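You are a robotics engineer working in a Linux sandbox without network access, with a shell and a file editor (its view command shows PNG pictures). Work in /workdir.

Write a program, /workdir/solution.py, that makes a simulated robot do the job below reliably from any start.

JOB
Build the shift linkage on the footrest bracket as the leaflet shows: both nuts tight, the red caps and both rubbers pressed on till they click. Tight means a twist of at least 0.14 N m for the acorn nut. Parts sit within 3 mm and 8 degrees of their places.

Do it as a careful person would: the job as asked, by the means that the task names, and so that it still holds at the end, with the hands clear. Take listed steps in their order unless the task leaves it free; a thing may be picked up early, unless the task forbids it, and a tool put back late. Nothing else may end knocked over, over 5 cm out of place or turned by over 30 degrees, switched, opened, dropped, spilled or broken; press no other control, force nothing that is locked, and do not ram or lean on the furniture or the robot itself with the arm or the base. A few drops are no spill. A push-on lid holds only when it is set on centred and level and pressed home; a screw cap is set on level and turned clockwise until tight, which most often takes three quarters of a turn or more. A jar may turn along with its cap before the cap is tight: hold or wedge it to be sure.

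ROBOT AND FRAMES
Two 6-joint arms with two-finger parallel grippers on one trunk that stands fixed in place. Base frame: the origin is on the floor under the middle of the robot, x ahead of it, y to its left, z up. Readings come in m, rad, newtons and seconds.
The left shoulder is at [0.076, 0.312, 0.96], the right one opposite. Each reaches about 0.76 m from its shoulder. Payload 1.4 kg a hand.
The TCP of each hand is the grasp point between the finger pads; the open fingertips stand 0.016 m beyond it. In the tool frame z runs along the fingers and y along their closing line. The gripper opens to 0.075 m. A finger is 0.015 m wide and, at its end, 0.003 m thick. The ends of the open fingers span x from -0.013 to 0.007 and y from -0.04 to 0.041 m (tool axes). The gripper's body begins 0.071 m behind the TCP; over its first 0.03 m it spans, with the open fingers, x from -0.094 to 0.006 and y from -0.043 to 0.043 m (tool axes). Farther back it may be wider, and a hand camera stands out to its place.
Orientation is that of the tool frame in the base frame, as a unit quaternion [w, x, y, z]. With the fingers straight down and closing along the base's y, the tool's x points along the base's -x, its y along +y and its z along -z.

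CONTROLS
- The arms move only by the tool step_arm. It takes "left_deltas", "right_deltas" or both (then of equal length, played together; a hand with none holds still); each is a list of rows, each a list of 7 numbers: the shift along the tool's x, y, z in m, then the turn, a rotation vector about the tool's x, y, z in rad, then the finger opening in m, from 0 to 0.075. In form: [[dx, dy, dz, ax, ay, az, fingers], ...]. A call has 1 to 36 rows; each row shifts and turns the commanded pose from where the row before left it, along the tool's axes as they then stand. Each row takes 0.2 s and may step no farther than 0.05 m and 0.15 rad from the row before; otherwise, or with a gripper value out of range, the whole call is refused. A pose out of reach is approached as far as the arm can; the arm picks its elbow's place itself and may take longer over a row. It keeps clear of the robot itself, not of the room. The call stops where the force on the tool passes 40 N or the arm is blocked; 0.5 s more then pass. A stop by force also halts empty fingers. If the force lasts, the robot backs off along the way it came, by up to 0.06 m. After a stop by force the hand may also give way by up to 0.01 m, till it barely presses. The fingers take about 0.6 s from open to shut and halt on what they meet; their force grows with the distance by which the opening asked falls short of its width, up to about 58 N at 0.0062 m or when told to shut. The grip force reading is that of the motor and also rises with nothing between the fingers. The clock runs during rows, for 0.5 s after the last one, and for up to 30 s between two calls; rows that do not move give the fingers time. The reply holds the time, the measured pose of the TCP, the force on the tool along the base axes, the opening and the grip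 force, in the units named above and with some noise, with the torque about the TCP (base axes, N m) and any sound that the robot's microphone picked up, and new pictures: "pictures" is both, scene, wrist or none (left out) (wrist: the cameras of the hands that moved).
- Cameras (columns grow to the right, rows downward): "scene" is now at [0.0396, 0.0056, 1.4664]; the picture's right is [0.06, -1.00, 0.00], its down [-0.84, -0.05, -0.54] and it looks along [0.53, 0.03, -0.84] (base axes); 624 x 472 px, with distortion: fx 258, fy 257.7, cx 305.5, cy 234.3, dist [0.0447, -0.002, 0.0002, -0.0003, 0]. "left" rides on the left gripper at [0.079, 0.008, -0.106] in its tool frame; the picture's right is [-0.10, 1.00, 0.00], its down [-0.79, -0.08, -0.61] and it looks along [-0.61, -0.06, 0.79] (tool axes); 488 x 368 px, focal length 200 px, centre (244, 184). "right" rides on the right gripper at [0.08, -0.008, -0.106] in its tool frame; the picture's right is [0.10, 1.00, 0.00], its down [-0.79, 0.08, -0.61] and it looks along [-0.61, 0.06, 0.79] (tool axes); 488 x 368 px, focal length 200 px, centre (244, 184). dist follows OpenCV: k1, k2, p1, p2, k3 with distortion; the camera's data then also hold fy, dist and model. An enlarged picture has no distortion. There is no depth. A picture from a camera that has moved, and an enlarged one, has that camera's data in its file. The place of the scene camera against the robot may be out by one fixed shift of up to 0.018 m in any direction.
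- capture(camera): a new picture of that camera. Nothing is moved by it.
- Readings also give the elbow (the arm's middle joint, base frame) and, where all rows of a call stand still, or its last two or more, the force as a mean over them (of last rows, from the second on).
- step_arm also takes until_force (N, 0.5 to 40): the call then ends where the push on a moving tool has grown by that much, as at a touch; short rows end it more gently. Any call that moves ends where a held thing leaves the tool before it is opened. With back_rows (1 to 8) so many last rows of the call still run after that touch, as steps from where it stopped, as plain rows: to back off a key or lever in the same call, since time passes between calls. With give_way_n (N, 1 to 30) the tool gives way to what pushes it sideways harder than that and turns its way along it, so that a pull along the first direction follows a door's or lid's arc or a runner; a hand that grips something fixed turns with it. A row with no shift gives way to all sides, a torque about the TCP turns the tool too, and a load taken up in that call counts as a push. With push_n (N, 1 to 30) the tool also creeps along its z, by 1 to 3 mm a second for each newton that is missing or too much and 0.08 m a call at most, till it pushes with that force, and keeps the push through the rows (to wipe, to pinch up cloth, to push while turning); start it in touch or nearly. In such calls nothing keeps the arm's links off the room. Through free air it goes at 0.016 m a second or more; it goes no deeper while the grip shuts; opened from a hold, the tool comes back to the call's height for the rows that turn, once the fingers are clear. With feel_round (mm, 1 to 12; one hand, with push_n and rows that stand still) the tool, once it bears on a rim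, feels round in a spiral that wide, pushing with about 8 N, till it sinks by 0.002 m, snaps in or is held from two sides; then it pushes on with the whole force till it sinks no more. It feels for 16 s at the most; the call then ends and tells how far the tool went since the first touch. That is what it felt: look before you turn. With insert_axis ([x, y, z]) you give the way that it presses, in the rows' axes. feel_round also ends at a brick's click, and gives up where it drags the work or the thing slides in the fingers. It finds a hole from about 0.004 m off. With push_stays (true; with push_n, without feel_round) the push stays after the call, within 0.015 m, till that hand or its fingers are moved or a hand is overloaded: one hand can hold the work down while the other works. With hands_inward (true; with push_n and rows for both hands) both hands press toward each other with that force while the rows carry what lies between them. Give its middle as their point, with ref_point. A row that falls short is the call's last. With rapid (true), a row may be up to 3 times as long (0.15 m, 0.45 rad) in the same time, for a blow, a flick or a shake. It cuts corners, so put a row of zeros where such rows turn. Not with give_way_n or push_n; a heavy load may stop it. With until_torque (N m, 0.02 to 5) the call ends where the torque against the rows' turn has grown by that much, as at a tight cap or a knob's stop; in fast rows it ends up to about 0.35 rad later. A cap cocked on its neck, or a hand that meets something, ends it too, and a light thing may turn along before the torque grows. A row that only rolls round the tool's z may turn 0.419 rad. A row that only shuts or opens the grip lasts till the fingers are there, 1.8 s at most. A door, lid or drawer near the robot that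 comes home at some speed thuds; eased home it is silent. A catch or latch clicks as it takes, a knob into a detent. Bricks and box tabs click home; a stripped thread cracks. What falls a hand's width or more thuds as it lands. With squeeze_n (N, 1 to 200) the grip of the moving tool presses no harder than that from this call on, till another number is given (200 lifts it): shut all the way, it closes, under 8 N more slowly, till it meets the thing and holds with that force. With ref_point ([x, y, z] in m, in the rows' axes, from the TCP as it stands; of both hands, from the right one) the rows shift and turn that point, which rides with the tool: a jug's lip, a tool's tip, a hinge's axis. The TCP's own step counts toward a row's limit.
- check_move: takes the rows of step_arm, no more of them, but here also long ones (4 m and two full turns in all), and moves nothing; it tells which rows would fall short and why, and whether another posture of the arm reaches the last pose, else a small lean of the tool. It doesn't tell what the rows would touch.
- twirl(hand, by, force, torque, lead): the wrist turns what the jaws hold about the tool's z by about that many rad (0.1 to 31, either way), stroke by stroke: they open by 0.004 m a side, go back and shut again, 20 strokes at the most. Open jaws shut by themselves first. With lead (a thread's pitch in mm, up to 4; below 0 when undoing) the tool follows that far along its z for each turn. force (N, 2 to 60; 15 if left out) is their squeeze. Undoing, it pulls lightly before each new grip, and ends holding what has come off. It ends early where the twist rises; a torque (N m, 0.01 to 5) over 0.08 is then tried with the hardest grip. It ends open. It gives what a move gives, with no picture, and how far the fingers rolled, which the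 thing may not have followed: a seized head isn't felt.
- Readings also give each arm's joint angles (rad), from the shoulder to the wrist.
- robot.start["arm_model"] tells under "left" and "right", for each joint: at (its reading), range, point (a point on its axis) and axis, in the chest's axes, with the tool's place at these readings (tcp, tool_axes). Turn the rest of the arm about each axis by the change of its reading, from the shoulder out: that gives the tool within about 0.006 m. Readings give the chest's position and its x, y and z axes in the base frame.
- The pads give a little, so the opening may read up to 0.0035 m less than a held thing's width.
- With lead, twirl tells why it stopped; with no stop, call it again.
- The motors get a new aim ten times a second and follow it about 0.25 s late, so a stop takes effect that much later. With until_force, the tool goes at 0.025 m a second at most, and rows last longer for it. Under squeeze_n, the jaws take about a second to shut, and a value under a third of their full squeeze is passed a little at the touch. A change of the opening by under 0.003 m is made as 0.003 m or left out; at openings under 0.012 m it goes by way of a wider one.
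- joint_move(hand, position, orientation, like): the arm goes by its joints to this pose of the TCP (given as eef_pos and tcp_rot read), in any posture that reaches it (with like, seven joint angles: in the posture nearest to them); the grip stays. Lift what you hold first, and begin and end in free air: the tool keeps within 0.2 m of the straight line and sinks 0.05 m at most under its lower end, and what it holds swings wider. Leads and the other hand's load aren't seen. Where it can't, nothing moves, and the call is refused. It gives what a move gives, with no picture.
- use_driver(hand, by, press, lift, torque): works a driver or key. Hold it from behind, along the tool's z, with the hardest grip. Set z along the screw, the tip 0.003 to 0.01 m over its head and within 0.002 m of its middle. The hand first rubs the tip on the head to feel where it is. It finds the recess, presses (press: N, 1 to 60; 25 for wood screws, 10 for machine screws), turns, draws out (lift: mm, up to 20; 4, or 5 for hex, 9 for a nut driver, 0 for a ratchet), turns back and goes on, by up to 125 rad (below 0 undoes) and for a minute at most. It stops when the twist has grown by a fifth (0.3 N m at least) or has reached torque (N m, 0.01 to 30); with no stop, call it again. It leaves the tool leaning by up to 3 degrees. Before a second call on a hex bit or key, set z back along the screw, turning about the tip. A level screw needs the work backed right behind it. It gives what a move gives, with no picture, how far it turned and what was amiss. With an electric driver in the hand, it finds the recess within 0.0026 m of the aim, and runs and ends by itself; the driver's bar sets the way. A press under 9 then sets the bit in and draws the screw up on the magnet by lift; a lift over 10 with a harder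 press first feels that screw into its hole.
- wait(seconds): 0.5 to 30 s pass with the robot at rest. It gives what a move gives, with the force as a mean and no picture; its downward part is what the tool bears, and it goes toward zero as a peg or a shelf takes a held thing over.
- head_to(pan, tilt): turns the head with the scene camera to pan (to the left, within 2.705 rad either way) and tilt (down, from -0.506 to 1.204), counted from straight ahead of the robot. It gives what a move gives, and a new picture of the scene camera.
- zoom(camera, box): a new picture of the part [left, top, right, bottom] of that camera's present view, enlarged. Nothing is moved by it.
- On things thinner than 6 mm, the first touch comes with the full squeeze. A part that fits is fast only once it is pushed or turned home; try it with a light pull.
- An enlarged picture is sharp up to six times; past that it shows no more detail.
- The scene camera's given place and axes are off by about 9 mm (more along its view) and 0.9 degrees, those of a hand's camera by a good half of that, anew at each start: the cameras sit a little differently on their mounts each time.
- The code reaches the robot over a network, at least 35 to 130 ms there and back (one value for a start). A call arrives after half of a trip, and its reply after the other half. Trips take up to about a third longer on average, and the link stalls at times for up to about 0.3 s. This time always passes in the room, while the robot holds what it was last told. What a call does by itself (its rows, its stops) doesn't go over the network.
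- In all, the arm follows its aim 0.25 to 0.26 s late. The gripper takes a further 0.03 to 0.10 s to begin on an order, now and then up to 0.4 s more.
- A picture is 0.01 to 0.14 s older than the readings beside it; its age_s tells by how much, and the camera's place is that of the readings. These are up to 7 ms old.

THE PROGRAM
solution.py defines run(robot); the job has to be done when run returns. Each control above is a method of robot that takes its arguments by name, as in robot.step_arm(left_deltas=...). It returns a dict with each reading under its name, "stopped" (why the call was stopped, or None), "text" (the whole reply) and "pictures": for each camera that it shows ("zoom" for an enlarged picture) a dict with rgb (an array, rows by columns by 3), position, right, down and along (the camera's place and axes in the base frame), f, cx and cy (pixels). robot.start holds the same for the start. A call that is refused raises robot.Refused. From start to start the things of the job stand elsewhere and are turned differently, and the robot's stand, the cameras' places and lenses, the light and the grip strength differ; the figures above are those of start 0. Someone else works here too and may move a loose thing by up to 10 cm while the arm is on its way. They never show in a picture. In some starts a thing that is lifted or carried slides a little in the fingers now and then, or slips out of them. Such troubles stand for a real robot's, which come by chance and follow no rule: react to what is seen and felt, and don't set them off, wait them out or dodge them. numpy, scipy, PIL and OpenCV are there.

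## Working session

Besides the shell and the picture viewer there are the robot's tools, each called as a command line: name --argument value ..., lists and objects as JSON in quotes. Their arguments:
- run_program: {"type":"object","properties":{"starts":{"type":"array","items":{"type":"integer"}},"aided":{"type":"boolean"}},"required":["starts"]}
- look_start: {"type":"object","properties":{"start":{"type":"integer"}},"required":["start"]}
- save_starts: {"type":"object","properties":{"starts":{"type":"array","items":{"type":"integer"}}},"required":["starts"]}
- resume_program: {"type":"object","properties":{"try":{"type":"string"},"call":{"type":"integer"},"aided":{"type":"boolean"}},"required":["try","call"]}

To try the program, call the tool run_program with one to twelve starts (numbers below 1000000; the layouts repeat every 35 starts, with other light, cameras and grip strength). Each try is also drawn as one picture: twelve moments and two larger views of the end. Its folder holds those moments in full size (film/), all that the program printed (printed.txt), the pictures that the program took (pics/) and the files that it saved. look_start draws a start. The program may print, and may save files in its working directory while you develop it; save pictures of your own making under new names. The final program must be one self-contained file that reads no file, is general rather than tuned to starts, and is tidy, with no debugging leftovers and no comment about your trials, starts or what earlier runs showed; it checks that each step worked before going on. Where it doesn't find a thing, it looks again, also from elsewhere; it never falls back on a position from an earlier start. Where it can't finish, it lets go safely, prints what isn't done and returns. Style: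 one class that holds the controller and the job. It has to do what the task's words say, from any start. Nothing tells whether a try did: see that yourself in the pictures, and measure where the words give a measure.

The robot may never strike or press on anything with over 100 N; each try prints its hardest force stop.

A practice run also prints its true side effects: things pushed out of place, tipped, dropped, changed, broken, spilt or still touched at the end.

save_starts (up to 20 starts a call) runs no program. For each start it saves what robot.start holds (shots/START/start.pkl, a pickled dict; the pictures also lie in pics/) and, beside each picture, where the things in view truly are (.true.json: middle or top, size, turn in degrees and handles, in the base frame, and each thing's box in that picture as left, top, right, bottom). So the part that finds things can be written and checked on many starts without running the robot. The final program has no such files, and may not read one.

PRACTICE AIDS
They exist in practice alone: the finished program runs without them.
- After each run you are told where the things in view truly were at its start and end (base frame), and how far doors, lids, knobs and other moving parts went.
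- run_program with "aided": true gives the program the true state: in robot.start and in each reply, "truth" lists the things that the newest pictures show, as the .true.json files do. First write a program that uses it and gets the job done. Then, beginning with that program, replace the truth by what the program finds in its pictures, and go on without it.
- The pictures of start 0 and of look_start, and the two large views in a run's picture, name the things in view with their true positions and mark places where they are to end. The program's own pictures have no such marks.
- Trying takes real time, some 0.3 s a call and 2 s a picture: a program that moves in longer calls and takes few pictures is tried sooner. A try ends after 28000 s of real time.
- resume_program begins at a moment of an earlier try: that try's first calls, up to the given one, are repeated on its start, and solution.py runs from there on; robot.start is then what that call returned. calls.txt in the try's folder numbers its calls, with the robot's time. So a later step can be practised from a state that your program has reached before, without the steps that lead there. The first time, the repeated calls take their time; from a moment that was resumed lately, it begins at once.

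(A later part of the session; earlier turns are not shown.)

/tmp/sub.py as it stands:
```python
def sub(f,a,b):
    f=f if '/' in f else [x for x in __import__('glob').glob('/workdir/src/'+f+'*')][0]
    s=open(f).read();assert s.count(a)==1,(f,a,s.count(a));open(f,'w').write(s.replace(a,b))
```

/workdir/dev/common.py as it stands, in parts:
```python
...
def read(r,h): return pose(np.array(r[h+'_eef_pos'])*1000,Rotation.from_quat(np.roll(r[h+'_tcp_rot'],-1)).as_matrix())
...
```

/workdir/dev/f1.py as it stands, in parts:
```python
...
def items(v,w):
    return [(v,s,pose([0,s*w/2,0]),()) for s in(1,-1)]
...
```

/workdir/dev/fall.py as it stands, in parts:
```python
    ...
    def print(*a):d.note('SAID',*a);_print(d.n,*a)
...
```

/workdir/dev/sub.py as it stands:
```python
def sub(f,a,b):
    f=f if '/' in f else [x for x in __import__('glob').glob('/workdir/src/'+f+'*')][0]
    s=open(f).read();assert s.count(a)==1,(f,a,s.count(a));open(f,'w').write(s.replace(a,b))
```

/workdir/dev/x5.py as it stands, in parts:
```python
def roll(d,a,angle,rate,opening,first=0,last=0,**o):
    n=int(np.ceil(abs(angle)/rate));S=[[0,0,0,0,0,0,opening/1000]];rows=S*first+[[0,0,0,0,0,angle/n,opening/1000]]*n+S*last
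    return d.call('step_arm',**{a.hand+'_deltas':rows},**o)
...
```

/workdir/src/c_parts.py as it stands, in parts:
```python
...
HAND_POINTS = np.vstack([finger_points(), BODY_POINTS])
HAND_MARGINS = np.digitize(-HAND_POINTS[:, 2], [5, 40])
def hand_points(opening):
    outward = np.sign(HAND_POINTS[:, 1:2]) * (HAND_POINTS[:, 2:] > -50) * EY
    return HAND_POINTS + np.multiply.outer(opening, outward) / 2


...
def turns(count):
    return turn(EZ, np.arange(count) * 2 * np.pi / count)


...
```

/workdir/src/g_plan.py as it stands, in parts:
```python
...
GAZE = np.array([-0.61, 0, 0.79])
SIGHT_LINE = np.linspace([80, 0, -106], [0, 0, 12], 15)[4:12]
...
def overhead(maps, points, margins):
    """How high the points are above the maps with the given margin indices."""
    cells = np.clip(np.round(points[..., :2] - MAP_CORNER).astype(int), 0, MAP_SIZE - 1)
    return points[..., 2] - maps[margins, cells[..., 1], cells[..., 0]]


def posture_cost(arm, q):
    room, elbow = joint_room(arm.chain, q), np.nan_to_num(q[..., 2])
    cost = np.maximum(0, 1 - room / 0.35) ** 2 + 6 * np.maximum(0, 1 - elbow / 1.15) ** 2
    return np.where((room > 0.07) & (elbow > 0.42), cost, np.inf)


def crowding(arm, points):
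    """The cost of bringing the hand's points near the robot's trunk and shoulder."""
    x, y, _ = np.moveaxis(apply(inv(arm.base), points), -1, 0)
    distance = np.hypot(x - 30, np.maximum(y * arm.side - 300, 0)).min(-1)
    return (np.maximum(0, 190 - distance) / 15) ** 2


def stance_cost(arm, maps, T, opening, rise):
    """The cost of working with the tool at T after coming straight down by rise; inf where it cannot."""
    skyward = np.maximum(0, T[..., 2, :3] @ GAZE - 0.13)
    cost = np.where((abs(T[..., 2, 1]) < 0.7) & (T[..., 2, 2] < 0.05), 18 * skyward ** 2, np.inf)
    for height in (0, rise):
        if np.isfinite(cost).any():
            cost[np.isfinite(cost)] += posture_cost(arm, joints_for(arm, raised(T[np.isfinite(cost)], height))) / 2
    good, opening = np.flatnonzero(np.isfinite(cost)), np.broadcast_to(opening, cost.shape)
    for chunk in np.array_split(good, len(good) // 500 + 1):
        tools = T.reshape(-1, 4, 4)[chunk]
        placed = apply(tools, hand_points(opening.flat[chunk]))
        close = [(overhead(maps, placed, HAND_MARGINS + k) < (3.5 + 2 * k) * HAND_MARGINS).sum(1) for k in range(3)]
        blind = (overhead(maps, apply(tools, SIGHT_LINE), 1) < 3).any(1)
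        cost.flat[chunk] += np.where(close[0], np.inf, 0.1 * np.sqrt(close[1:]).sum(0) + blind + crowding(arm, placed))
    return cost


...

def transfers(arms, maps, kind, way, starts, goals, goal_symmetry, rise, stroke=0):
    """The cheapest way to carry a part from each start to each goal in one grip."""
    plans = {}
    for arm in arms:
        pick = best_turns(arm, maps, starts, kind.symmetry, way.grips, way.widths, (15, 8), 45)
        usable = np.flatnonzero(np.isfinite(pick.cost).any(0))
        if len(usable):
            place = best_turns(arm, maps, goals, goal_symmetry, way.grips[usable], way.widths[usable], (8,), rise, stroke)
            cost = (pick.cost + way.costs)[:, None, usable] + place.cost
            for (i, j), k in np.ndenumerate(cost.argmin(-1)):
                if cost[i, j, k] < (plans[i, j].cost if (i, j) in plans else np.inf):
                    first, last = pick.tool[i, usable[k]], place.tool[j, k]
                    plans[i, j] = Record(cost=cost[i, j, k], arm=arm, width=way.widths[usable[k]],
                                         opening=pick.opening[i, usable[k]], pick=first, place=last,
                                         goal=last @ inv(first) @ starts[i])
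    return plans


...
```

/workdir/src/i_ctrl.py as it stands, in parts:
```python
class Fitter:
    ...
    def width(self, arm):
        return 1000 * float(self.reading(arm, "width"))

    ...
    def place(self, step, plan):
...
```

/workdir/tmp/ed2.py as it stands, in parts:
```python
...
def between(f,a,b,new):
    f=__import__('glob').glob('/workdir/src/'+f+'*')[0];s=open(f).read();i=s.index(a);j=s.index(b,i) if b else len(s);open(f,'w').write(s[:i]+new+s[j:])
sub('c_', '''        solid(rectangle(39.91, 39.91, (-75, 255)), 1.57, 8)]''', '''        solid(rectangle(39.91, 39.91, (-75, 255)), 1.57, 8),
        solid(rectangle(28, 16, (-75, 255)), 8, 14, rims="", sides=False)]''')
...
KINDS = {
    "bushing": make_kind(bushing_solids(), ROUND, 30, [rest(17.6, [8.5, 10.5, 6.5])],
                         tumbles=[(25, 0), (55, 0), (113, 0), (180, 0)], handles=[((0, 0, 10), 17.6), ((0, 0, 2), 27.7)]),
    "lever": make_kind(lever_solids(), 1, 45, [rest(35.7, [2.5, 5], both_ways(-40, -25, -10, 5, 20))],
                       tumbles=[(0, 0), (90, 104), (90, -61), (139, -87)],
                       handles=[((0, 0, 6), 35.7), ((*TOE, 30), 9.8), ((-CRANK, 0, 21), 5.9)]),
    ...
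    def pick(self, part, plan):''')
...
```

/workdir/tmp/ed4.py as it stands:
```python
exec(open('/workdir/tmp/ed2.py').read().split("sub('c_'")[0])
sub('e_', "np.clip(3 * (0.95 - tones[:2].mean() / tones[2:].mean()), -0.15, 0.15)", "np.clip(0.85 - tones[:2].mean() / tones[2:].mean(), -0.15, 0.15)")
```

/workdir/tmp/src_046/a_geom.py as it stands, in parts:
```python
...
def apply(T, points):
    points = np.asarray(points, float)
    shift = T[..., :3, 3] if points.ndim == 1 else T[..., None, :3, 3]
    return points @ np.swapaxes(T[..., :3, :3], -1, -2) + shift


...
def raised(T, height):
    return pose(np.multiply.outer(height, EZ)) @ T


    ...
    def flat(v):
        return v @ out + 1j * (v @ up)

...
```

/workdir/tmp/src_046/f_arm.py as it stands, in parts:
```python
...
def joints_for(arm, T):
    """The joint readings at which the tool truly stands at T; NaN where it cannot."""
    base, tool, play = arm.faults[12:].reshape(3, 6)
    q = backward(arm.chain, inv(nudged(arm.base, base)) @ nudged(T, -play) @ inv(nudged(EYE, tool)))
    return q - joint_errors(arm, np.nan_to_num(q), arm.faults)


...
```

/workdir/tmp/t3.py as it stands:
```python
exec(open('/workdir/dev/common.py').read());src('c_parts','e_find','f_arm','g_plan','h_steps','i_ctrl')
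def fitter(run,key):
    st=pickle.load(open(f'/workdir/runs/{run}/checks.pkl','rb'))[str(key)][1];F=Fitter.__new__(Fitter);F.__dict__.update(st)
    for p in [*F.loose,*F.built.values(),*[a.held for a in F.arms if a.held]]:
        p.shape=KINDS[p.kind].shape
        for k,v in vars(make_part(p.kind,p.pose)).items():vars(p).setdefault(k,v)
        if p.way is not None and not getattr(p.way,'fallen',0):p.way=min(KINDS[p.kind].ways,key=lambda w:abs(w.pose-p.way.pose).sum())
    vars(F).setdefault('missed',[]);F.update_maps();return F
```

```bash
cd /workdir; free -m; for s in 4 6 8 12 13 9; do echo == $s; ls -la runs/047_start$s | head -20; tail -3 runs/047_start$s/calls.txt | cut -c1-200; tail -5 runs/047_start$s/printed.txt; done; du -sh runs/047*; df -h /workdir /tmp | tail -2; dmesg 2>/dev/null | tail
```

```text
               total        used        free      shared  buff/cache   available
Mem:            3984         378        3599          13         239        3606
Swap:              0           0           0
== 4
total 108216
drwxr-xr-x  4 agent agent     4096 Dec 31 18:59 .
drwxr-xr-x 89 agent agent     4096 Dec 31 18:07 ..
-rw-r--r--  1 agent agent    33880 Jan  1  1970 calls.txt
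-rw-r--r--  1 agent agent 53067727 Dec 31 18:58 checks.pkl
drwxr-xr-x  2 agent agent     4096 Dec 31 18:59 film
-rw-r--r--  1 agent agent  1431317 Jan  1  1970 film.png
-rw-r--r--  1 agent agent 11819825 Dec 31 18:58 heads.pkl
-rw-r--r--  1 agent agent   164143 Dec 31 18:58 log.txt
-rw-r--r--  1 agent agent 44073547 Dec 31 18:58 looks.pkl
drwxr-xr-x  2 agent agent    69632 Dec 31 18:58 pics
-rw-r--r--  1 agent agent      135 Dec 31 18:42 printed.txt
-rw-r--r--  1 agent agent   111492 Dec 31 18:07 solution.py
1664 1843.7 s zoom
1665 1843.8 s zoom
1666 1843.9 s zoom
60 bushing: the bushing is not where it was seen
1041 rod: the rod is not where it was seen
1058 rod: the rod is not where it was seen
== 6
total 82932
drwxr-xr-x  4 agent agent     4096 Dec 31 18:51 .
drwxr-xr-x 89 agent agent     4096 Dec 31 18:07 ..
-rw-r--r--  1 agent agent    28353 Jan  1  1970 calls.txt
-rw-r--r--  1 agent agent 28998158 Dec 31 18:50 checks.pkl
drwxr-xr-x  2 agent agent     4096 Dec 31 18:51 film
-rw-r--r--  1 agent agent  1432205 Jan  1  1970 film.png
-rw-r--r--  1 agent agent 10007153 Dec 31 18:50 heads.pkl
-rw-r--r--  1 agent agent   140228 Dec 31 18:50 log.txt
-rw-r--r--  1 agent agent 44130832 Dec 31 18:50 looks.pkl
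drwxr-xr-x  2 agent agent    40960 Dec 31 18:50 pics
-rw-r--r--  1 agent agent        0 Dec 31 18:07 printed.txt
-rw-r--r--  1 agent agent   111492 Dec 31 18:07 solution.py
1401 1518.7 s zoom
1402 1518.7 s zoom
1403 1518.8 s zoom
== 8
total 74528
drwxr-xr-x  4 agent agent     4096 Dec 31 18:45 .
drwxr-xr-x 89 agent agent     4096 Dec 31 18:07 ..
-rw-r--r--  1 agent agent    23142 Jan  1  1970 calls.txt
-rw-r--r--  1 agent agent 28957378 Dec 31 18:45 checks.pkl
drwxr-xr-x  2 agent agent     4096 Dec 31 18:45 film
-rw-r--r--  1 agent agent  1466738 Jan  1  1970 film.png
-rw-r--r--  1 agent agent  8995918 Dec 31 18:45 heads.pkl
-rw-r--r--  1 agent agent   112858 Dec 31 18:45 log.txt
-rw-r--r--  1 agent agent 36578355 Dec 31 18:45 looks.pkl
drwxr-xr-x  2 agent agent    36864 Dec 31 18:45 pics
-rw-r--r--  1 agent agent        0 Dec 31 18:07 printed.txt
-rw-r--r--  1 agent agent   111492 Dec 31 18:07 solution.py
1157 1380.6 s zoom
1158 1380.7 s zoom
1159 1380.8 s zoom
== 12
total 121928
drwxr-xr-x  4 agent agent     4096 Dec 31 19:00 .
drwxr-xr-x 89 agent agent     4096 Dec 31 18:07 ..
-rw-r--r--  1 agent agent    33858 Jan  1  1970 calls.txt
-rw-r--r--  1 agent agent 51212981 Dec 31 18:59 checks.pkl
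drwxr-xr-x  2 agent agent     4096 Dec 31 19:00 film
-rw-r--r--  1 agent agent  1435595 Jan  1  1970 film.png
-rw-r--r--  1 agent agent 11903708 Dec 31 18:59 heads.pkl
-rw-r--r--  1 agent agent   163133 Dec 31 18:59 log.txt
-rw-r--r--  1 agent agent 59884073 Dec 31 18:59 looks.pkl
drwxr-xr-x  2 agent agent    69632 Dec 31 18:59 pics
-rw-r--r--  1 agent agent       48 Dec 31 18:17 printed.txt
-rw-r--r--  1 agent agent   111492 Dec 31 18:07 solution.py
1653 1877.8 s zoom
1654 1878.0 s zoom
1655 1878.1 s zoom
345 shift arm: the arm is not where it was seen
== 13
total 82584
drwxr-xr-x  4 agent agent     4096 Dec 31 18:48 .
drwxr-xr-x 89 agent agent     4096 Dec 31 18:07 ..
-rw-r--r--  1 agent agent    24605 Jan  1  1970 calls.txt
-rw-r--r--  1 agent agent 40726573 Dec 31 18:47 checks.pkl
drwxr-xr-x  2 agent agent     4096 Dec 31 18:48 film
-rw-r--r--  1 agent agent  1475916 Jan  1  1970 film.png
-rw-r--r--  1 agent agent  8329767 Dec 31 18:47 heads.pkl
-rw-r--r--  1 agent agent   118799 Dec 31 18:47 log.txt
-rw-r--r--  1 agent agent 33695885 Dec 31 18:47 looks.pkl
drwxr-xr-x  2 agent agent    45056 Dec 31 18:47 pics
-rw-r--r--  1 agent agent        0 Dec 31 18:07 printed.txt
-rw-r--r--  1 agent agent   111492 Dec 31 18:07 solution.py
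1227 1408.3 s zoom
1228 1408.4 s zoom
1229 1408.5 s zoom
== 9
total 174276
drwxr-xr-x  4 agent agent     4096 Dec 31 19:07 .
drwxr-xr-x 89 agent agent     4096 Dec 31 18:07 ..
-rw-r--r--  1 agent agent    41160 Jan  1  1970 calls.txt
-rw-r--r--  1 agent agent 93214212 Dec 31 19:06 checks.pkl
drwxr-xr-x  2 agent agent     4096 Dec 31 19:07 film
-rw-r--r--  1 agent agent  1448760 Jan  1  1970 film.png
-rw-r--r--  1 agent agent 15588475 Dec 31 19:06 heads.pkl
-rw-r--r--  1 agent agent   200352 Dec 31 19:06 log.txt
-rw-r--r--  1 agent agent 67745120 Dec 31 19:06 looks.pkl
drwxr-xr-x  2 agent agent    69632 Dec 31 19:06 pics
-rw-r--r--  1 agent agent      101 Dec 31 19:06 printed.txt
-rw-r--r--  1 agent agent   111492 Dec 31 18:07 solution.py
1989 2107.0 s capture
1990 2108.0 s zoom
1991 2116.3 s step_arm
290 shift arm: the arm is not where it was seen
1991 The shift linkage is built.
3550s real 379s cpu
374M	runs/047_start12
238M	runs/047_start13
492M	runs/047_start15
447M	runs/047_start16
316M	runs/047_start4
275M	runs/047_start6
236M	runs/047_start8
472M	runs/047_start9
/dev/vda        252G  7.4G   74G  10% /
/dev/vda        252G  7.4G   74G  10% /
```

```bash
cd /workdir; cat > tmp/ed5.py <<'EOF'
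exec(open('/workdir/tmp/ed2.py').read().split("sub('c_'")[0])
between('g_', 'def stance_cost(', 'def transfers(', '''def stance_cost(arm, maps, T, opening, rise, shut=None):
    """The cost of working with the tool at T after coming straight down by rise; inf where it cannot.

    With shut, the fingertips also have to be free to close to that width.
    """
    skyward = np.maximum(0, T[..., 2, :3] @ GAZE - 0.13)
    cost = np.where((abs(T[..., 2, 1]) < 0.7) & (T[..., 2, 2] < 0.05), 18 * skyward ** 2, np.inf)
    for height in (0, rise):
        good = np.isfinite(cost)
        if good.any():
            cost[good] += posture_cost(arm, joints_for(arm, raised(T[good], height))) / 2
    good = np.flatnonzero(np.isfinite(cost))
    for batch in np.array_split(good, len(good) // 500 + 1):
        tools = T.reshape(-1, 4, 4)[batch]
        placed = apply(tools, hand_points(np.broadcast_to(opening, cost.shape).flat[batch]))
        close = [(overhead(maps, placed, HAND_MARGINS + k) < (3.5 + 2 * k) * HAND_MARGINS).sum(1) for k in range(3)]
        if shut is not None:
            tips = hand_points(np.broadcast_to(shut, cost.shape).flat[batch])[:, HAND_MARGINS == 0]
            close[0] += (overhead(maps, apply(tools, tips), 0) < 0).sum(1)
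        blind = (overhead(maps, apply(tools, SIGHT_LINE), 1) < 3).any(1)
        cost.flat[batch] += np.where(close[0], np.inf, 0.1 * np.sqrt(close[1:]).sum(0) + blind + crowding(arm, placed))
    return cost


def best_turns(arm, maps, places, symmetry, grips, widths, gaps, rise, stroke=0):
    """For each place of a part and each grip: the least cost, with its tool pose and opening.

    With a stroke, the hand also has to be free to turn clockwise by that angle.
    """
    costs, tools, size = [], [], 10000 // (symmetry * len(grips)) + 1
    shut = widths[:, None] if len(gaps) > 1 else None
    for first in range(0, len(places), size):
        T = places[first:first + size, None, None] @ turns(symmetry) @ grips[:, None]
        cost = np.array([stance_cost(arm, maps, T, widths[:, None] + extra, rise, shut) + 0.8 * k
                         for k, extra in enumerate(gaps)])
        if stroke:
            passed = [np.roll(cost, k, -1) for k in range(round(stroke * symmetry / 2 / np.pi) + 1)]
            leaning = np.where(T[..., 2, 2] < -0.85, 7 * (1 + T[..., 2, 2]), np.inf)
            cost = (np.mean(passed, 0) + np.max(passed, 0)) / 2 + leaning
        best = cost.min(0).argmin(-1)[..., None]
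        costs.append(np.take_along_axis(cost, best[None], -1)[..., 0])
        tools.append(np.take_along_axis(T, best[..., None, None], 2)[:, :, 0])
    cost = np.concatenate(costs, 1)
    return Record(cost=cost.min(0), opening=widths + np.array(gaps)[cost.argmin(0)], tool=np.concatenate(tools))


''')
sub('g_', '''            cost = (pick.cost + way.costs)[:, None, usable] + place.cost
''', '''            cost = (pick.cost + way.costs)[:, None, usable] + place.cost
''')
EOF
python3 tmp/ed5.py; OMP_NUM_THREADS=1 python3 tmp/t12.py; OMP_NUM_THREADS=1 python3 - <<'EOF'
import resource,glob,tracemalloc
import cv2,scipy.spatial.transform;print('libs',resource.getrusage(0).ru_maxrss//1024)
for f in sorted(glob.glob('/workdir/src/*.py')):
    exec(open(f).read());print(f[-10:],resource.getrusage(0).ru_maxrss//1024)
print({k:[len(w.grips) for w in K.ways] for k,K in KINDS.items()},len(HAND_POINTS))
EOF
```

```text
loaded 191
fitter 205
toe rubber peak MB 25 12.4s 4.089827506715335 260
peg rubber peak MB 7 0.1s 2.8233053977643925 263
rod peak MB 3 0.1s 2.2457848826072833 263
pivot nut peak MB 3 0.0s 1.071830669901075 263
lever peak MB 2 0.0s 0.3679491924311228 263
libs 77
/a_geom.py 77
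b_shape.py 77
c_parts.py 192
_vision.py 192
/e_find.py 192
c/f_arm.py 192
/g_plan.py 192
h_steps.py 192
/i_ctrl.py 192
{'bushing': [24], 'lever': [150], 'washer': [8], 'arm': [142], 'nut': [16], 'rod': [450], 'cap': [24], 'peg rubber': [162, 8], 'toe rubber': [120, 8]} 348
```

```bash
cd /workdir; OMP_NUM_THREADS=1 python3 dev/st.py 047 | cut -c1-150
```

```text
047_start12
   53 bushin l d from -140, 268 pick  27 place  34 taps 1 far  0.6 side -0.2 z -0.3 
  123 lever  l r from   58, 282 pick   0 place   0 taps 0  
  167 lever  l d from   50, 190 pick  21 place  81 taps 2 far -0.5 side -1.7 z  1.9 
  278 washer l d from  -75, 256 pick  18 place  33 taps 1 far  1.1 side -0.6 z -0.3 
  338 arm    r d from   17,-190 pick   0 place   0 taps 0  shift arm: the arm is not where it was seen
  354 arm    r d from  -66,-224 pick  18 place  50 taps 2 far  1.5 side  0.2 z  0.3 
  432 nut    l d from  -15, 190 pick  32 place 163 taps 1 far  0.0 side -0.5 z  1.5 
  636 nut    r d from   -8,-388 pick  42 place 206 taps 1 far -0.1 side  0.5 z  0.9 
  893 rod    l d from  120, -10 pick  41 place 138 taps 3 far  0.8 side  0.3 z -0.2 
 1081 cap    l d from  189, 217 pick  52 place 182 taps 5 far  4.5 side -0.4 z -0.9 
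 1357 cap    r d from   48,-359 pick  27 place  39 taps 1 far -0.2 side -0.5 z -0.2 
 1465 peg ru r r from  -30,-314 pick   0 place   0 taps 0  
 1529 peg ru l d from    3,-241 pick  33 place  54 taps 1 far -1.5 side -0.3 z  3.4 
047_start13
   55 bushin l d from -108, 179 pick  27 place  56 taps 1 far  1.5 side -0.1 z -1.4 
  147 lever  l d from   35, 255 pick  27 place  70 taps 2 far -0.4 side -0.0 z  0.6 
  253 washer l d from  -75, 255 pick  18 place  41 taps 1 far  1.6 side -0.2 z -0.8 
  321 arm    r d from   91,-168 pick  23 place  45 taps 2 far -0.1 side -0.1 z  0.2 
  398 nut    l d from  -15, 190 pick  33 place 149 taps 1 far  1.4 side -0.2 z  0.2 
  589 nut    r d from  -56,-350 pick  26 place 168 taps 1 far  0.4 side -0.5 z  0.4 
  792 rod    l d from  120, -10 pick  19 place  62 taps 2 far  0.6 side  0.0 z  1.1 
  882 cap    l d from  165, 162 pick  19 place  38 taps 1 far  0.4 side -0.6 z  0.4 
  988 cap    r d from   12,-270 pick  18 place  39 taps 1 far -0.1 side -0.6 z -0.1 
 1084 peg ru r d from  154,-308 pick  22 place  67 taps 1 far -1.1 side  0.1 z  0.6 
047_start15
   56 bushin l d from  -91, 204 pick  28 place  46 taps 1 far  0.8 side -0.0 z -0.8 
  140 lever  l r from   79, 268 pick   0 place   0 taps 0  lever: the lever is not where it was seen
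  156 lever  l r from   66, 204 pick   0 place   0 taps 0  
  219 lever  l d from   50, 261 pick  21 place 112 taps 3 far  0.9 side  0.4 z  0.2 
  361 washer l d from  -75, 256 pick  18 place  64 taps 2 far  2.0 side -0.4 z -1.5 
  453 arm    r d from -106,-188 pick   0 place   0 taps 0  shift arm: the fingers did not shut on the arm
  477 arm    r d from -106,-188 pick  25 place  59 taps 2 far  2.0 side -0.8 z -0.4 
  570 nut    l d from  -36, 183 pick  48 place 177 taps 1 far  0.7 side -0.1 z  0.5 
  804 nut    r d from   87,-316 pick  53 place   1 taps 0  shaft nut: the nut has slipped out of the fingers
  867 nut    r d from   85,-312 pick   0 place   0 taps 0  shaft nut: the nut is not where it was seen
  897 nut    r d from   85,-312 pick  65 place 269 taps 3 far  2.0 side  0.6 z -1.0 
 1240 rod    l d from  120, -10 pick  22 place  69 taps 2 far -0.2 side  0.2 z  1.0 
 1341 cap    l d from  161, 218 pick  40 place  38 taps 1 far  0.4 side -0.3 z  0.6 
 1470 cap    r d from  126,-350 pick  31 place 264 taps 7 far -0.6 side -0.0 z  0.9 shift arm's cap: the cap does not go on
 1808 cap    r d from  126,-344 pick  20 place 144 taps 4 far -2.1 side  0.3 z  1.6 
 2018 peg ru r d from  123,-296 pick  31 place 123 taps 3 far -3.1 side -0.1 z  0.8 
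 2226 toe ru r d from   76,-237 pick  24 place  47 taps 1 far  0.8 side -0.4 z -2.6 
047_start16
   54 bushin l d from   -7, 347 pick  37 place  45 taps 1 far  0.4 side -0.1 z  0.7 
  145 lever  l d from   35, 255 pick   0 place   0 taps 0  lever: the lever is not where it was seen
  161 lever  l d from   37, 194 pick  29 place  66 taps 2 far  0.1 side -0.8 z -0.5 
  265 washer l d from  -75, 255 pick  18 place  32 taps 1 far  1.5 side  0.1 z -0.7 
  324 arm    l d from  -44,-200 pick  29 place  50 taps 2 far -0.0 side -0.8 z -0.4 
  412 nut    l d from  -18, 170 pick  51 place 161 taps 1 far  0.5 side -0.1 z  1.2 
  633 nut    l d from -105,-345 pick  48 place 197 taps 1 far  0.8 side  0.2 z  0.7 
  887 rod    l d from  121, -10 pick  20 place 104 taps 2 far -0.4 side  0.5 z  0.8 rod: an eye of the rod has missed its pin
 1037 rod    l d from  122,  -8 pick  37 place 157 taps 3 far  1.3 side  0.9 z -0.7 rod: an eye of the rod has missed its pin
 1262 rod    l d from  123,  -6 pick  46 place 102 taps 2 far -0.1 side -0.0 z -1.0 rod: an eye of the rod has missed its pin
 1445 rod    l d from  127,  -4 pick  28 place  80 taps 2 far  0.5 side -0.2 z  0.4 rod: an eye of the rod has missed its pin
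 1580 rod    l d from  128,  -1 pick  20 place  72 taps 2 far  0.4 side -0.4 z  0.3 rod: an eye of the rod has missed its pin
 1700 rod    l d from  127,   1 pick  18 place  73 taps 2 far  0.2 side -0.7 z  2.2 
 1800 cap    l d from  191, 213 pick  26 place  43 taps 1 far  9.4 side  0.7 z  3.8 lever's cap: it has not clicked
 1931 cap    l d from  -72,  40 pick  18 place  52 taps 1 far -1.1 side  1.2 z  1.4 
 2037 cap    r d from  183,-254 pick  23 place  61 taps 1 far -0.4 side  1.4 z  1.0 
 2159 peg ru l d from   16,-289 pick  35 place  59 taps 1 far -1.1 side  0.8 z  2.7 
 2293 toe ru r r from   46,-230 pick   0 place   0 taps 0  
 2335 toe ru l d from  -68,-212 pick  31 place  55 taps 1 far  0.8 side -0.4 z -2.5 
047_start4
   53 bushin l d from -103, 174 pick   0 place   0 taps 0  bushing: the bushing is not where it was seen
   69 bushin l d from  -83,  96 pick  30 place  42 taps 1 far  1.6 side  0.1 z -0.8 
  150 lever  l d from   48, 279 pick  18 place  98 taps 3 far  1.0 side  0.7 z -0.0 
  275 washer l d from  -75, 256 pick  18 place 102 taps 2 far  2.0 side -0.1 z -1.0 
  404 arm    r r from    3,-241 pick   0 place   0 taps 0  
  444 arm    r d from  -20,-276 pick  21 place  55 taps 2 far  1.0 side  0.7 z  0.0 
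  529 nut    l d from   26, 172 pick  32 place 166 taps 1 far  1.0 side  0.1 z  0.4 
  736 nut    r d from -116,-348 pick  37 place 248 taps 2 far -1.3 side -0.1 z  2.0 
 1030 rod    l d from  120, -10 pick   0 place   0 taps 0  rod: the rod is not where it was seen
 1051 rod    l d from  167, 159 pick   0 place   0 taps 0  rod: the rod is not where it was seen
 1067 rod    l d from  120, -10 pick  31 place  57 taps 2 far -0.7 side  0.8 z  0.8 
 1164 cap    l d from  185, 249 pick  21 place 104 taps 3 far  2.7 side  0.6 z  0.4 
 1333 cap    r d from   39,-319 pick  22 place 127 taps 3 far  2.7 side  0.7 z -1.3 
 1491 peg ru r r from   50,-285 pick   0 place   0 taps 0  
 1536 peg ru r d from  -26,-226 pick  24 place  55 taps 1 far -2.3 side -0.2 z  0.8 
047_start6
   55 bushin l d from  -71, 314 pick  23 place  50 taps 1 far  1.1 side -0.4 z -1.5 
  137 lever  l d from   35, 255 pick  19 place  64 taps 2 far  1.2 side  0.8 z  0.1 
  229 washer l d from  -75, 256 pick  44 place  42 taps 1 far  0.5 side -0.5 z  0.1 
  324 arm    r d from  -32,-171 pick  19 place  77 taps 2 far -0.0 side  0.4 z  1.0 
  429 nut    l d from  -40, 162 pick  33 place 190 taps 1 far  1.7 side  0.2 z -0.4 
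  661 nut    r d from  -54,-348 pick  33 place 321 taps 4 far  4.1 side  0.5 z -3.0 
 1024 rod    l d from  120, -10 pick  39 place  78 taps 2 far -1.4 side  0.3 z  2.1 
 1150 cap    l d from  190, 167 pick  44 place  68 taps 2 far -1.4 side  0.7 z  1.1 
 1271 cap    r d from    1,-375 pick  18 place  74 taps 2 far  0.9 side  0.5 z  0.2 
047_start8
   53 bushin l d from  -75, 190 pick  18 place  43 taps 1 far  0.6 side -0.0 z -0.3 
  123 lever  l d from   11, 298 pick  21 place  59 taps 2 far  1.1 side  0.4 z -0.2 
  212 washer l d from  -75, 256 pick  27 place  32 taps 1 far  0.9 side -0.4 z -0.8 
  280 arm    r r from  -98,-223 pick   0 place   0 taps 0  
  334 arm    r d from  -82,-273 pick  18 place  58 taps 2 far  1.7 side  0.6 z  0.2 
  419 nut    l d from  -15, 190 pick  28 place 180 taps 1 far  0.2 side -0.0 z  1.0 
  636 nut    r d from   26,-275 pick  37 place 183 taps 1 far  0.5 side  0.1 z  0.8 
  865 rod    l d from  120, -10 pick  31 place  65 taps 2 far  0.6 side  1.5 z -1.2 
  970 cap    l d from  126, 171 pick  18 place  55 taps 1 far  0.2 side  0.4 z  0.6 
 1066 cap    r d from  -71,-348 pick  20 place  39 taps 1 far  0.5 side  0.4 z  0.3 
047_start9
   55 bushin l d from  -82, 169 pick  19 place  43 taps 1 far  0.4 side -0.1 z  1.8 
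  127 lever  l d from   59, 281 pick  20 place  67 taps 2 far  0.9 side  0.7 z -0.3 
  223 washer l d from  -75, 256 pick  21 place  29 taps 1 far  1.0 side -0.7 z  0.2 
  282 arm    r d from    4,-202 pick   0 place   0 taps 0  shift arm: the arm is not where it was seen
  299 arm    r d from  -58,-212 pick  26 place  48 taps 2 far  0.1 side -0.3 z  1.0 
  382 nut    l d from   49, 162 pick  46 place 176 taps 1 far  0.8 side -0.2 z -0.1 
  613 nut    r r from  147,-282 pick   0 place   0 taps 0  
  708 nut    r d from  -85,-200 pick  53 place 210 taps 1 far  0.6 side  0.1 z  0.8 
  980 rod    l d from  120, -10 pick  37 place  77 taps 2 far  1.0 side  0.3 z -1.5 
 1103 cap    l d from  188, 196 pick  39 place 129 taps 3 far -1.6 side -0.2 z  1.8 
 1319 cap    r d from -114,-340 pick  18 place  38 taps 1 far  1.2 side  0.5 z -0.6 
 1414 peg ru r d from  -84,-386 pick  23 place 307 taps 6 far -2.5 side  0.9 z  0.3 
 1802 toe ru r r from  124,-205 pick   0 place   0 taps 0  
 1875 toe ru r d from  -75,-221 pick  24 place  55 taps 1 far  0.0 side  0.9 z  0.6 
```

```bash
cd /workdir; awk '$1>=905 && $1<=1037' runs/047_start16/log.txt | grep -E "look|TAP|SAID|PLACE|TRUTH" | sed -e 's/    look sc//' -e 's/built [0-9. ]* lv/lv/' | cut -c1-215
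```

```text
 907  0.63/1001 d [-0.0 0.2 -0.2 -0.0 0.2 0.0] aim -14.0 lv 6.8 held 0.61 slid [0.1 0.1 0.0 0.0 0.6 -0.0] at [116.8 -7.8 26.2] tilt [1.0 -0.7] yaw 0.7 TRUE [116.0 -8.0 32.0] t1 y0.0
 907 PLACE rod
 910  0.80/1092 d [-0.2 1.2 0.8 0.1 0.2 0.2] aim 0.0 lv 6.5 held 0.66 slid [0.0 0.6 -0.2 -0.2 -0.7 -0.3] at [-46.3 -28.1 87.6] tilt [-0.6 1.0] yaw -0.2 TRUE [-47.0 -28.0 91.0] t2 y-1.0
 916  0.80/1036 d [-0.6 -0.2 0.4 0.0 0.2 -0.2] aim -2.6 lv 6.8 held 0.68 slid [0.0 0.6 -0.2 -0.2 -0.7 -0.3] at [-51.1 -35.1 66.7] tilt [0.2 4.4] yaw -0.4 TRUE [-51.0 -36.0 70.0] t4 y-1.0
 921  0.81/1053 d [-0.2 0.3 0.1 -0.0 0.1 0.0] aim -4.5 lv 6.4 held 0.68 slid [0.0 0.6 -0.2 -0.2 -0.7 -0.3] at [-50.6 -35.1 66.5] tilt [0.2 4.8] yaw -0.2 TRUE [-51.0 -35.0 70.0] t5 y-1.0
 924  0.86/983 d [-0.2 -0.4 0.3 0.0 -0.1 -0.1] aim -1.7 lv 6.7 held 0.71 slid [0.0 0.6 -0.2 -0.2 -0.7 -0.3] at [-48.9 -35.8 66.9] tilt [-0.1 5.1] yaw -0.2 TRUE [-49.0 -36.0 70.0] t5 y-1.0
 927  0.83/1021 d [-0.0 -0.1 -0.1 -0.0 0.1 0.1] aim -0.6 lv 6.4 held 0.69 slid [0.0 0.6 -0.2 -0.2 -0.7 -0.3] at [-49.8 -35.5 65.1] tilt [-0.2 5.0] yaw -0.2 TRUE [-50.0 -36.0 68.0] t5 y-1.0
 930  0.81/1015 d [0.5 0.9 -0.1 -0.0 0.1 0.2] aim -2.4 lv 6.4 held 0.67 slid [0.0 0.6 -0.2 -0.2 -0.7 -0.3] at [-50.4 -34.7 60.3] tilt [0.2 4.7] yaw -0.0 TRUE [-51.0 -35.0 63.0] t5 y0.0
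 933  0.81/1025 d [-0.7 -0.8 0.6 0.0 0.0 -0.1] aim -1.5 lv 6.8 held 0.69 slid [0.0 0.6 -0.2 -0.2 -0.7 -0.3] at [-49.9 -34.6 59.2] tilt [0.2 4.7] yaw -0.0 TRUE [-50.0 -35.0 62.0] t5 y0.0
 936  0.78/917 d [0.4 0.3 -0.1 0.1 0.0 -0.0] aim -1.8 lv 7.2 held 0.66 slid [0.0 0.6 -0.2 -0.2 -0.7 -0.3] at [-49.8 -34.7 56.3] tilt [0.4 4.6] yaw -0.0 TRUE [-50.0 -35.0 59.0] t4 y0.0
 936 TAP 4 True
 944  0.78/909 d [-0.8 -1.1 0.3 -0.2 0.2 -0.1] aim -3.8 lv 1.5 held 0.66 slid [0.0 0.6 -0.2 -0.2 -0.7 -0.3] at [-50.4 -34.3 58.0] tilt [0.0 5.2] yaw -0.4 TRUE [-51.0 -34.0 61.0] t5 y-1.0
 952  0.78/940 d [0.5 1.4 0.3 0.3 -0.0 0.3] aim -1.3 lv 1.5 held 0.67 slid [0.0 0.6 -0.2 -0.2 -0.7 -0.3] at [-48.6 -25.1 56.9] tilt [-0.2 2.6] yaw 1.0 TRUE [-49.0 -25.0 60.0] t3 y1.0
 960  0.77/937 d [0.7 1.7 0.6 0.4 -0.0 0.3] aim -2.6 lv 1.5 held 0.66 slid [0.0 0.6 -0.2 -0.2 -0.7 -0.3] at [-49.6 -25.8 56.5] tilt [-0.3 3.1] yaw 0.2 TRUE [-50.0 -25.0 60.0] t4 y0.0
 968  0.76/913 d [-1.4 -2.0 0.3 -0.4 0.2 -0.4] aim -2.3 lv 1.5 held 0.63 slid [0.0 0.6 -0.2 -0.2 -0.7 -0.3] at [-51.6 -34.9 56.6] tilt [0.5 5.3] yaw -1.0 TRUE [-52.0 -35.0 59.0] t5 y-1.0
 976  0.77/938 d [0.8 0.9 0.3 0.1 0.1 0.3] aim -1.3 lv 1.5 held 0.66 slid [0.0 0.6 -0.2 -0.2 -0.7 -0.3] at [-48.6 -23.9 56.8] tilt [-0.1 2.7] yaw 0.9 TRUE [-49.0 -23.0 60.0] t3 y0.0
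 979  0.80/1045 d [-0.1 0.3 -0.3 0.1 -0.1 0.1] aim 1.4 lv 1.5 held 0.65 slid [0.0 0.6 -0.2 -0.2 -0.7 -0.3] at [-48.5 -24.6 57.1] tilt [-0.2 2.1] yaw 0.9 TRUE [-49.0 -24.0 60.0] t3 y0.0
 982  0.78/1059 d [0.1 0.3 -0.0 0.1 -0.0 -0.0] aim 4.1 lv 1.5 held 0.69 slid [0.0 0.6 -0.2 -0.2 -0.7 -0.3] at [-48.4 -24.6 57.6] tilt [-0.7 1.2] yaw 0.9 TRUE [-49.0 -24.0 61.0] t3 y0.0
 985  0.77/944 d [0.2 1.0 0.6 0.1 -0.1 0.1] aim 7.8 lv 1.5 held 0.66 slid [0.0 0.6 -0.2 -0.2 -0.7 -0.3] at [-48.5 -24.6 57.4] tilt [-0.7 1.1] yaw 1.1 TRUE [-49.0 -24.0 60.0] t3 y0.0
 988  0.77/958 d [0.3 -0.1 0.6 0.1 -0.1 0.1] aim 10.0 lv 1.5 held 0.49 slid [0.0 0.6 -0.2 -0.2 -0.7 -0.3] at [-48.8 -24.6 55.8] tilt [-0.7 1.0] yaw 1.2 TRUE [-49.0 -24.0 59.0] t4 y0.0
 991  0.78/936 d [0.2 0.4 -0.0 0.1 0.0 0.0] aim 10.1 lv 1.5 held 0.38 slid [0.0 0.6 -0.2 -0.2 -0.7 -0.3] at [-50.9 -24.2 52.1] tilt [-0.1 0.9] yaw 0.9 TRUE [-51.0 -24.0 55.0] t6 y-1.0
 991 TAP 4 True
 994  0.80/938 d [0.1 0.5 0.4 -0.0 -0.0 0.1] aim 14.0 lv 1.5 held 0.39 slid [0.0 0.6 -0.2 -0.2 -0.7 -0.3] at [-50.9 -24.2 52.2] tilt [0.1 0.2] yaw 0.9 TRUE [-51.0 -24.0 55.0] t6 y-1.0
 997  0.79/930 d [0.2 0.2 0.1 0.0 -0.0 0.1] aim 19.3 lv 1.5 held 0.39 slid [0.0 0.6 -0.2 -0.2 -0.7 -0.3] at [-51.2 -24.5 51.8] tilt [0.1 -0.2] yaw 1.2 TRUE [-51.0 -24.0 54.0] t7 y-1.0
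1000  0.78/935 d [0.2 0.2 0.5 0.1 -0.1 0.1] aim 24.3 lv 1.5 held 0.38 slid [0.0 0.6 -0.2 -0.2 -0.7 -0.3] at [-51.3 -24.5 51.8] tilt [0.5 -0.7] yaw 1.2 TRUE [-51.0 -24.0 54.0] t7 y-1.0
1003  0.78/943 d [0.3 0.4 0.0 0.0 0.0 0.1] aim 29.5 lv 1.5 held 0.36 slid [0.0 0.6 -0.2 -0.2 -0.7 -0.3] at [-51.3 -24.5 51.7] tilt [0.4 -0.9] yaw 1.1 TRUE [-52.0 -24.0 54.0] t7 y-2.0
1006  0.79/940 d [0.2 0.1 0.5 0.0 -0.2 -0.0] aim 34.2 lv 1.5 held 0.39 slid [0.0 0.6 -0.2 -0.2 -0.7 -0.3] at [-51.4 -24.7 51.7] tilt [0.2 -1.0] yaw 1.1 TRUE [-52.0 -25.0 54.0] t7 y-2.0
1009  0.78/931 d [0.2 0.2 0.2 0.0 0.0 0.1] aim 38.8 lv 1.5 held 0.38 slid [0.0 0.6 -0.2 -0.2 -0.7 -0.3] at [-51.5 -24.8 51.5] tilt [0.2 -1.0] yaw 1.0 TRUE [-52.0 -25.0 54.0] t7 y-2.0
1011  0.80/932 d [0.0 -0.0 0.0 0.0 0.0 0.0] aim 38.8 lv -5.0 held 0.39 slid [0.0 0.6 -0.2 -0.2 -0.7 -0.3] at [-51.5 -24.8 51.5] tilt [0.2 -1.0] yaw 1.0 TRUE [-52.0 -25.0 54.0] t7 y-2.0
1011 SAID rod: an eye of the rod has missed its pin
1016  0.63/972 d [-0.0 -1.3 1.9 -0.0 -0.1 -0.1] aim 0.0 lv -5.5 held 0.26 slid [0.0 0.6 -0.2 -0.2 -0.7 -0.3] at [122.6 -15.9 54.5] tilt [-0.6 1.5] yaw -0.3 TRUE [121.0 -16.0 58.0] t10 y-4.0
1019  0.67/950 d [-0.4 -0.3 -0.6 -0.3 0.0 0.1] aim 1.8 lv -5.5 held 0.26 slid [0.0 0.6 -0.2 -0.2 -0.7 -0.3] at [121.3 -10.9 26.5] tilt [-0.5 0.6] yaw -0.5 TRUE [120.0 -11.0 30.0] t8 y-4.0
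1025  0.71/920 d [0.4 -0.2 0.8 -0.1 -0.2 -0.1] aim 7.9 lv -5.5 held 0.54 slid [0.0 0.6 -0.2 -0.2 -0.7 -0.3] at [122.6 -8.6 16.1] tilt [-0.7 -0.2] yaw -0.5 TRUE [122.0 -9.0 21.0] t1 y-2.0
1037 TRUTH bus[-5.0 40.0 34.0]t0 lev[9.0 29.0 54.0]t1 was[-5.0 40.0 43.0]t0 arm[-23.0 -101.0 42.0]t0 nut[-5.0 40.0 54.0]t0 nut[-5.0 -100.0 54.0]t0
```

```bash
cd /workdir; cat dev/lk.py; sed -n 1,40p dev/show.py
```

```text
# lk.py RUN a b : compact trace: one line per look with the moves before it
import sys,re,glob
run,a,b=sys.argv[1],int(sys.argv[2]),int(sys.argv[3]);mv=[];F=at=''
def c(s):return s.replace('-0.0','0').replace('0.0','0') if 0 else ' '.join('0' if abs(float(x))<.05 else x for x in s.split())
for l in open(sorted(glob.glob(f'/workdir/runs/{run}*/log.txt'))[0]):
    m=re.match(r' *(\d+) +(.*)',l)
    if not m or not a<=int(m[1])<=b or 'CHECKP' in l:continue
    n,l=m[1],m[2]
    if m:=re.match(r'step . \d+ cmd \[(.*?)\] at \[(.*?)\] F \[(.*?)\] T \[.*?\] w (\S+)(.*)',l):
        mv.append(f'{float(m[1].split()[2]):.0f}'+(m[5].strip() and ' '+m[5].strip()[:70]));F=' '.join(f'{float(x):.0f}' for x in m[3].split())+' w'+m[4];at=m[2]
    elif l.startswith('look'):
        o=f"{n} dz {','.join(mv)} F {F} sc{l[8:12]}";mv=[]
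        if m:=re.search(r'held (\S+) slid \[(.*?)\] at \[(.*?)\] tilt \[(.*?)\] yaw (\S+)( TRUE .*)?',l):o+=f" h{m[1]} [{c(m[3])}] t[{c(m[4])}] y{m[5]}"+(f" sl[{c(m[2])}]" if 's' in sys.argv[4:] else '')+(m[6] or '').replace('.0','').replace('TRUE','T')
        else:o+=f' tcp[{at}]'+re.sub(r'.*?\]','',l,count=1)
        print(o)
    else:print(n,l[:170])
exec(open('/workdir/dev/common.py').read());src('c_parts')
def unpack(d):
    rgb=cv2.imdecode(d['jpg'],1);return make_view(dict(rgb=rgb,f=d['f'],cx=d['centre'][0]+.5,cy=d['centre'][1]+.5,position=[0,0,0],right=EX,down=EY,along=EZ))
def shape_of(k):return STATION if k=='station' else KINDS[k].shape
def overlay(l,vi,scale=1.25,dots=True):
    v=unpack(l['views'][vi]);M=l['mount'];C=moved(hand_screens(l['width']),inv(M))
    P=[(shape_of(k),inv(M if r else l['T']@M)@T,r) for k,T,r,_ in l['targets']]
    it=[(outline(v,s,T,C+[(a,b,.15) for a,b,_ in P if b is not T],spacing=6)[1],(255,0,255) if r else(0,255,0) if s is STATION else(0,255,255)) for s,T,r in P]
    im=draw(v,it if dots else [],scale);cv2.putText(im,str(l['n']),(4,16),0,.6,(255,255,0),2);return im
if __name__=='__main__':
    L=pickle.load(open(f'/workdir/runs/{sys.argv[1]}/looks.pkl','rb'));ims=[]
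    for a in sys.argv[2:]:
        n=int(a.strip('wr'));l=min(L,key=lambda l:abs(l['n']-n));ims.append(overlay(l,0 if 'w' in a else -1,1.25 if len(sys.argv)>6 else 1.6,'r' not in a))
    save('a.png',tile(ims,3 if len(ims)>4 else min(2,len(ims))))
```

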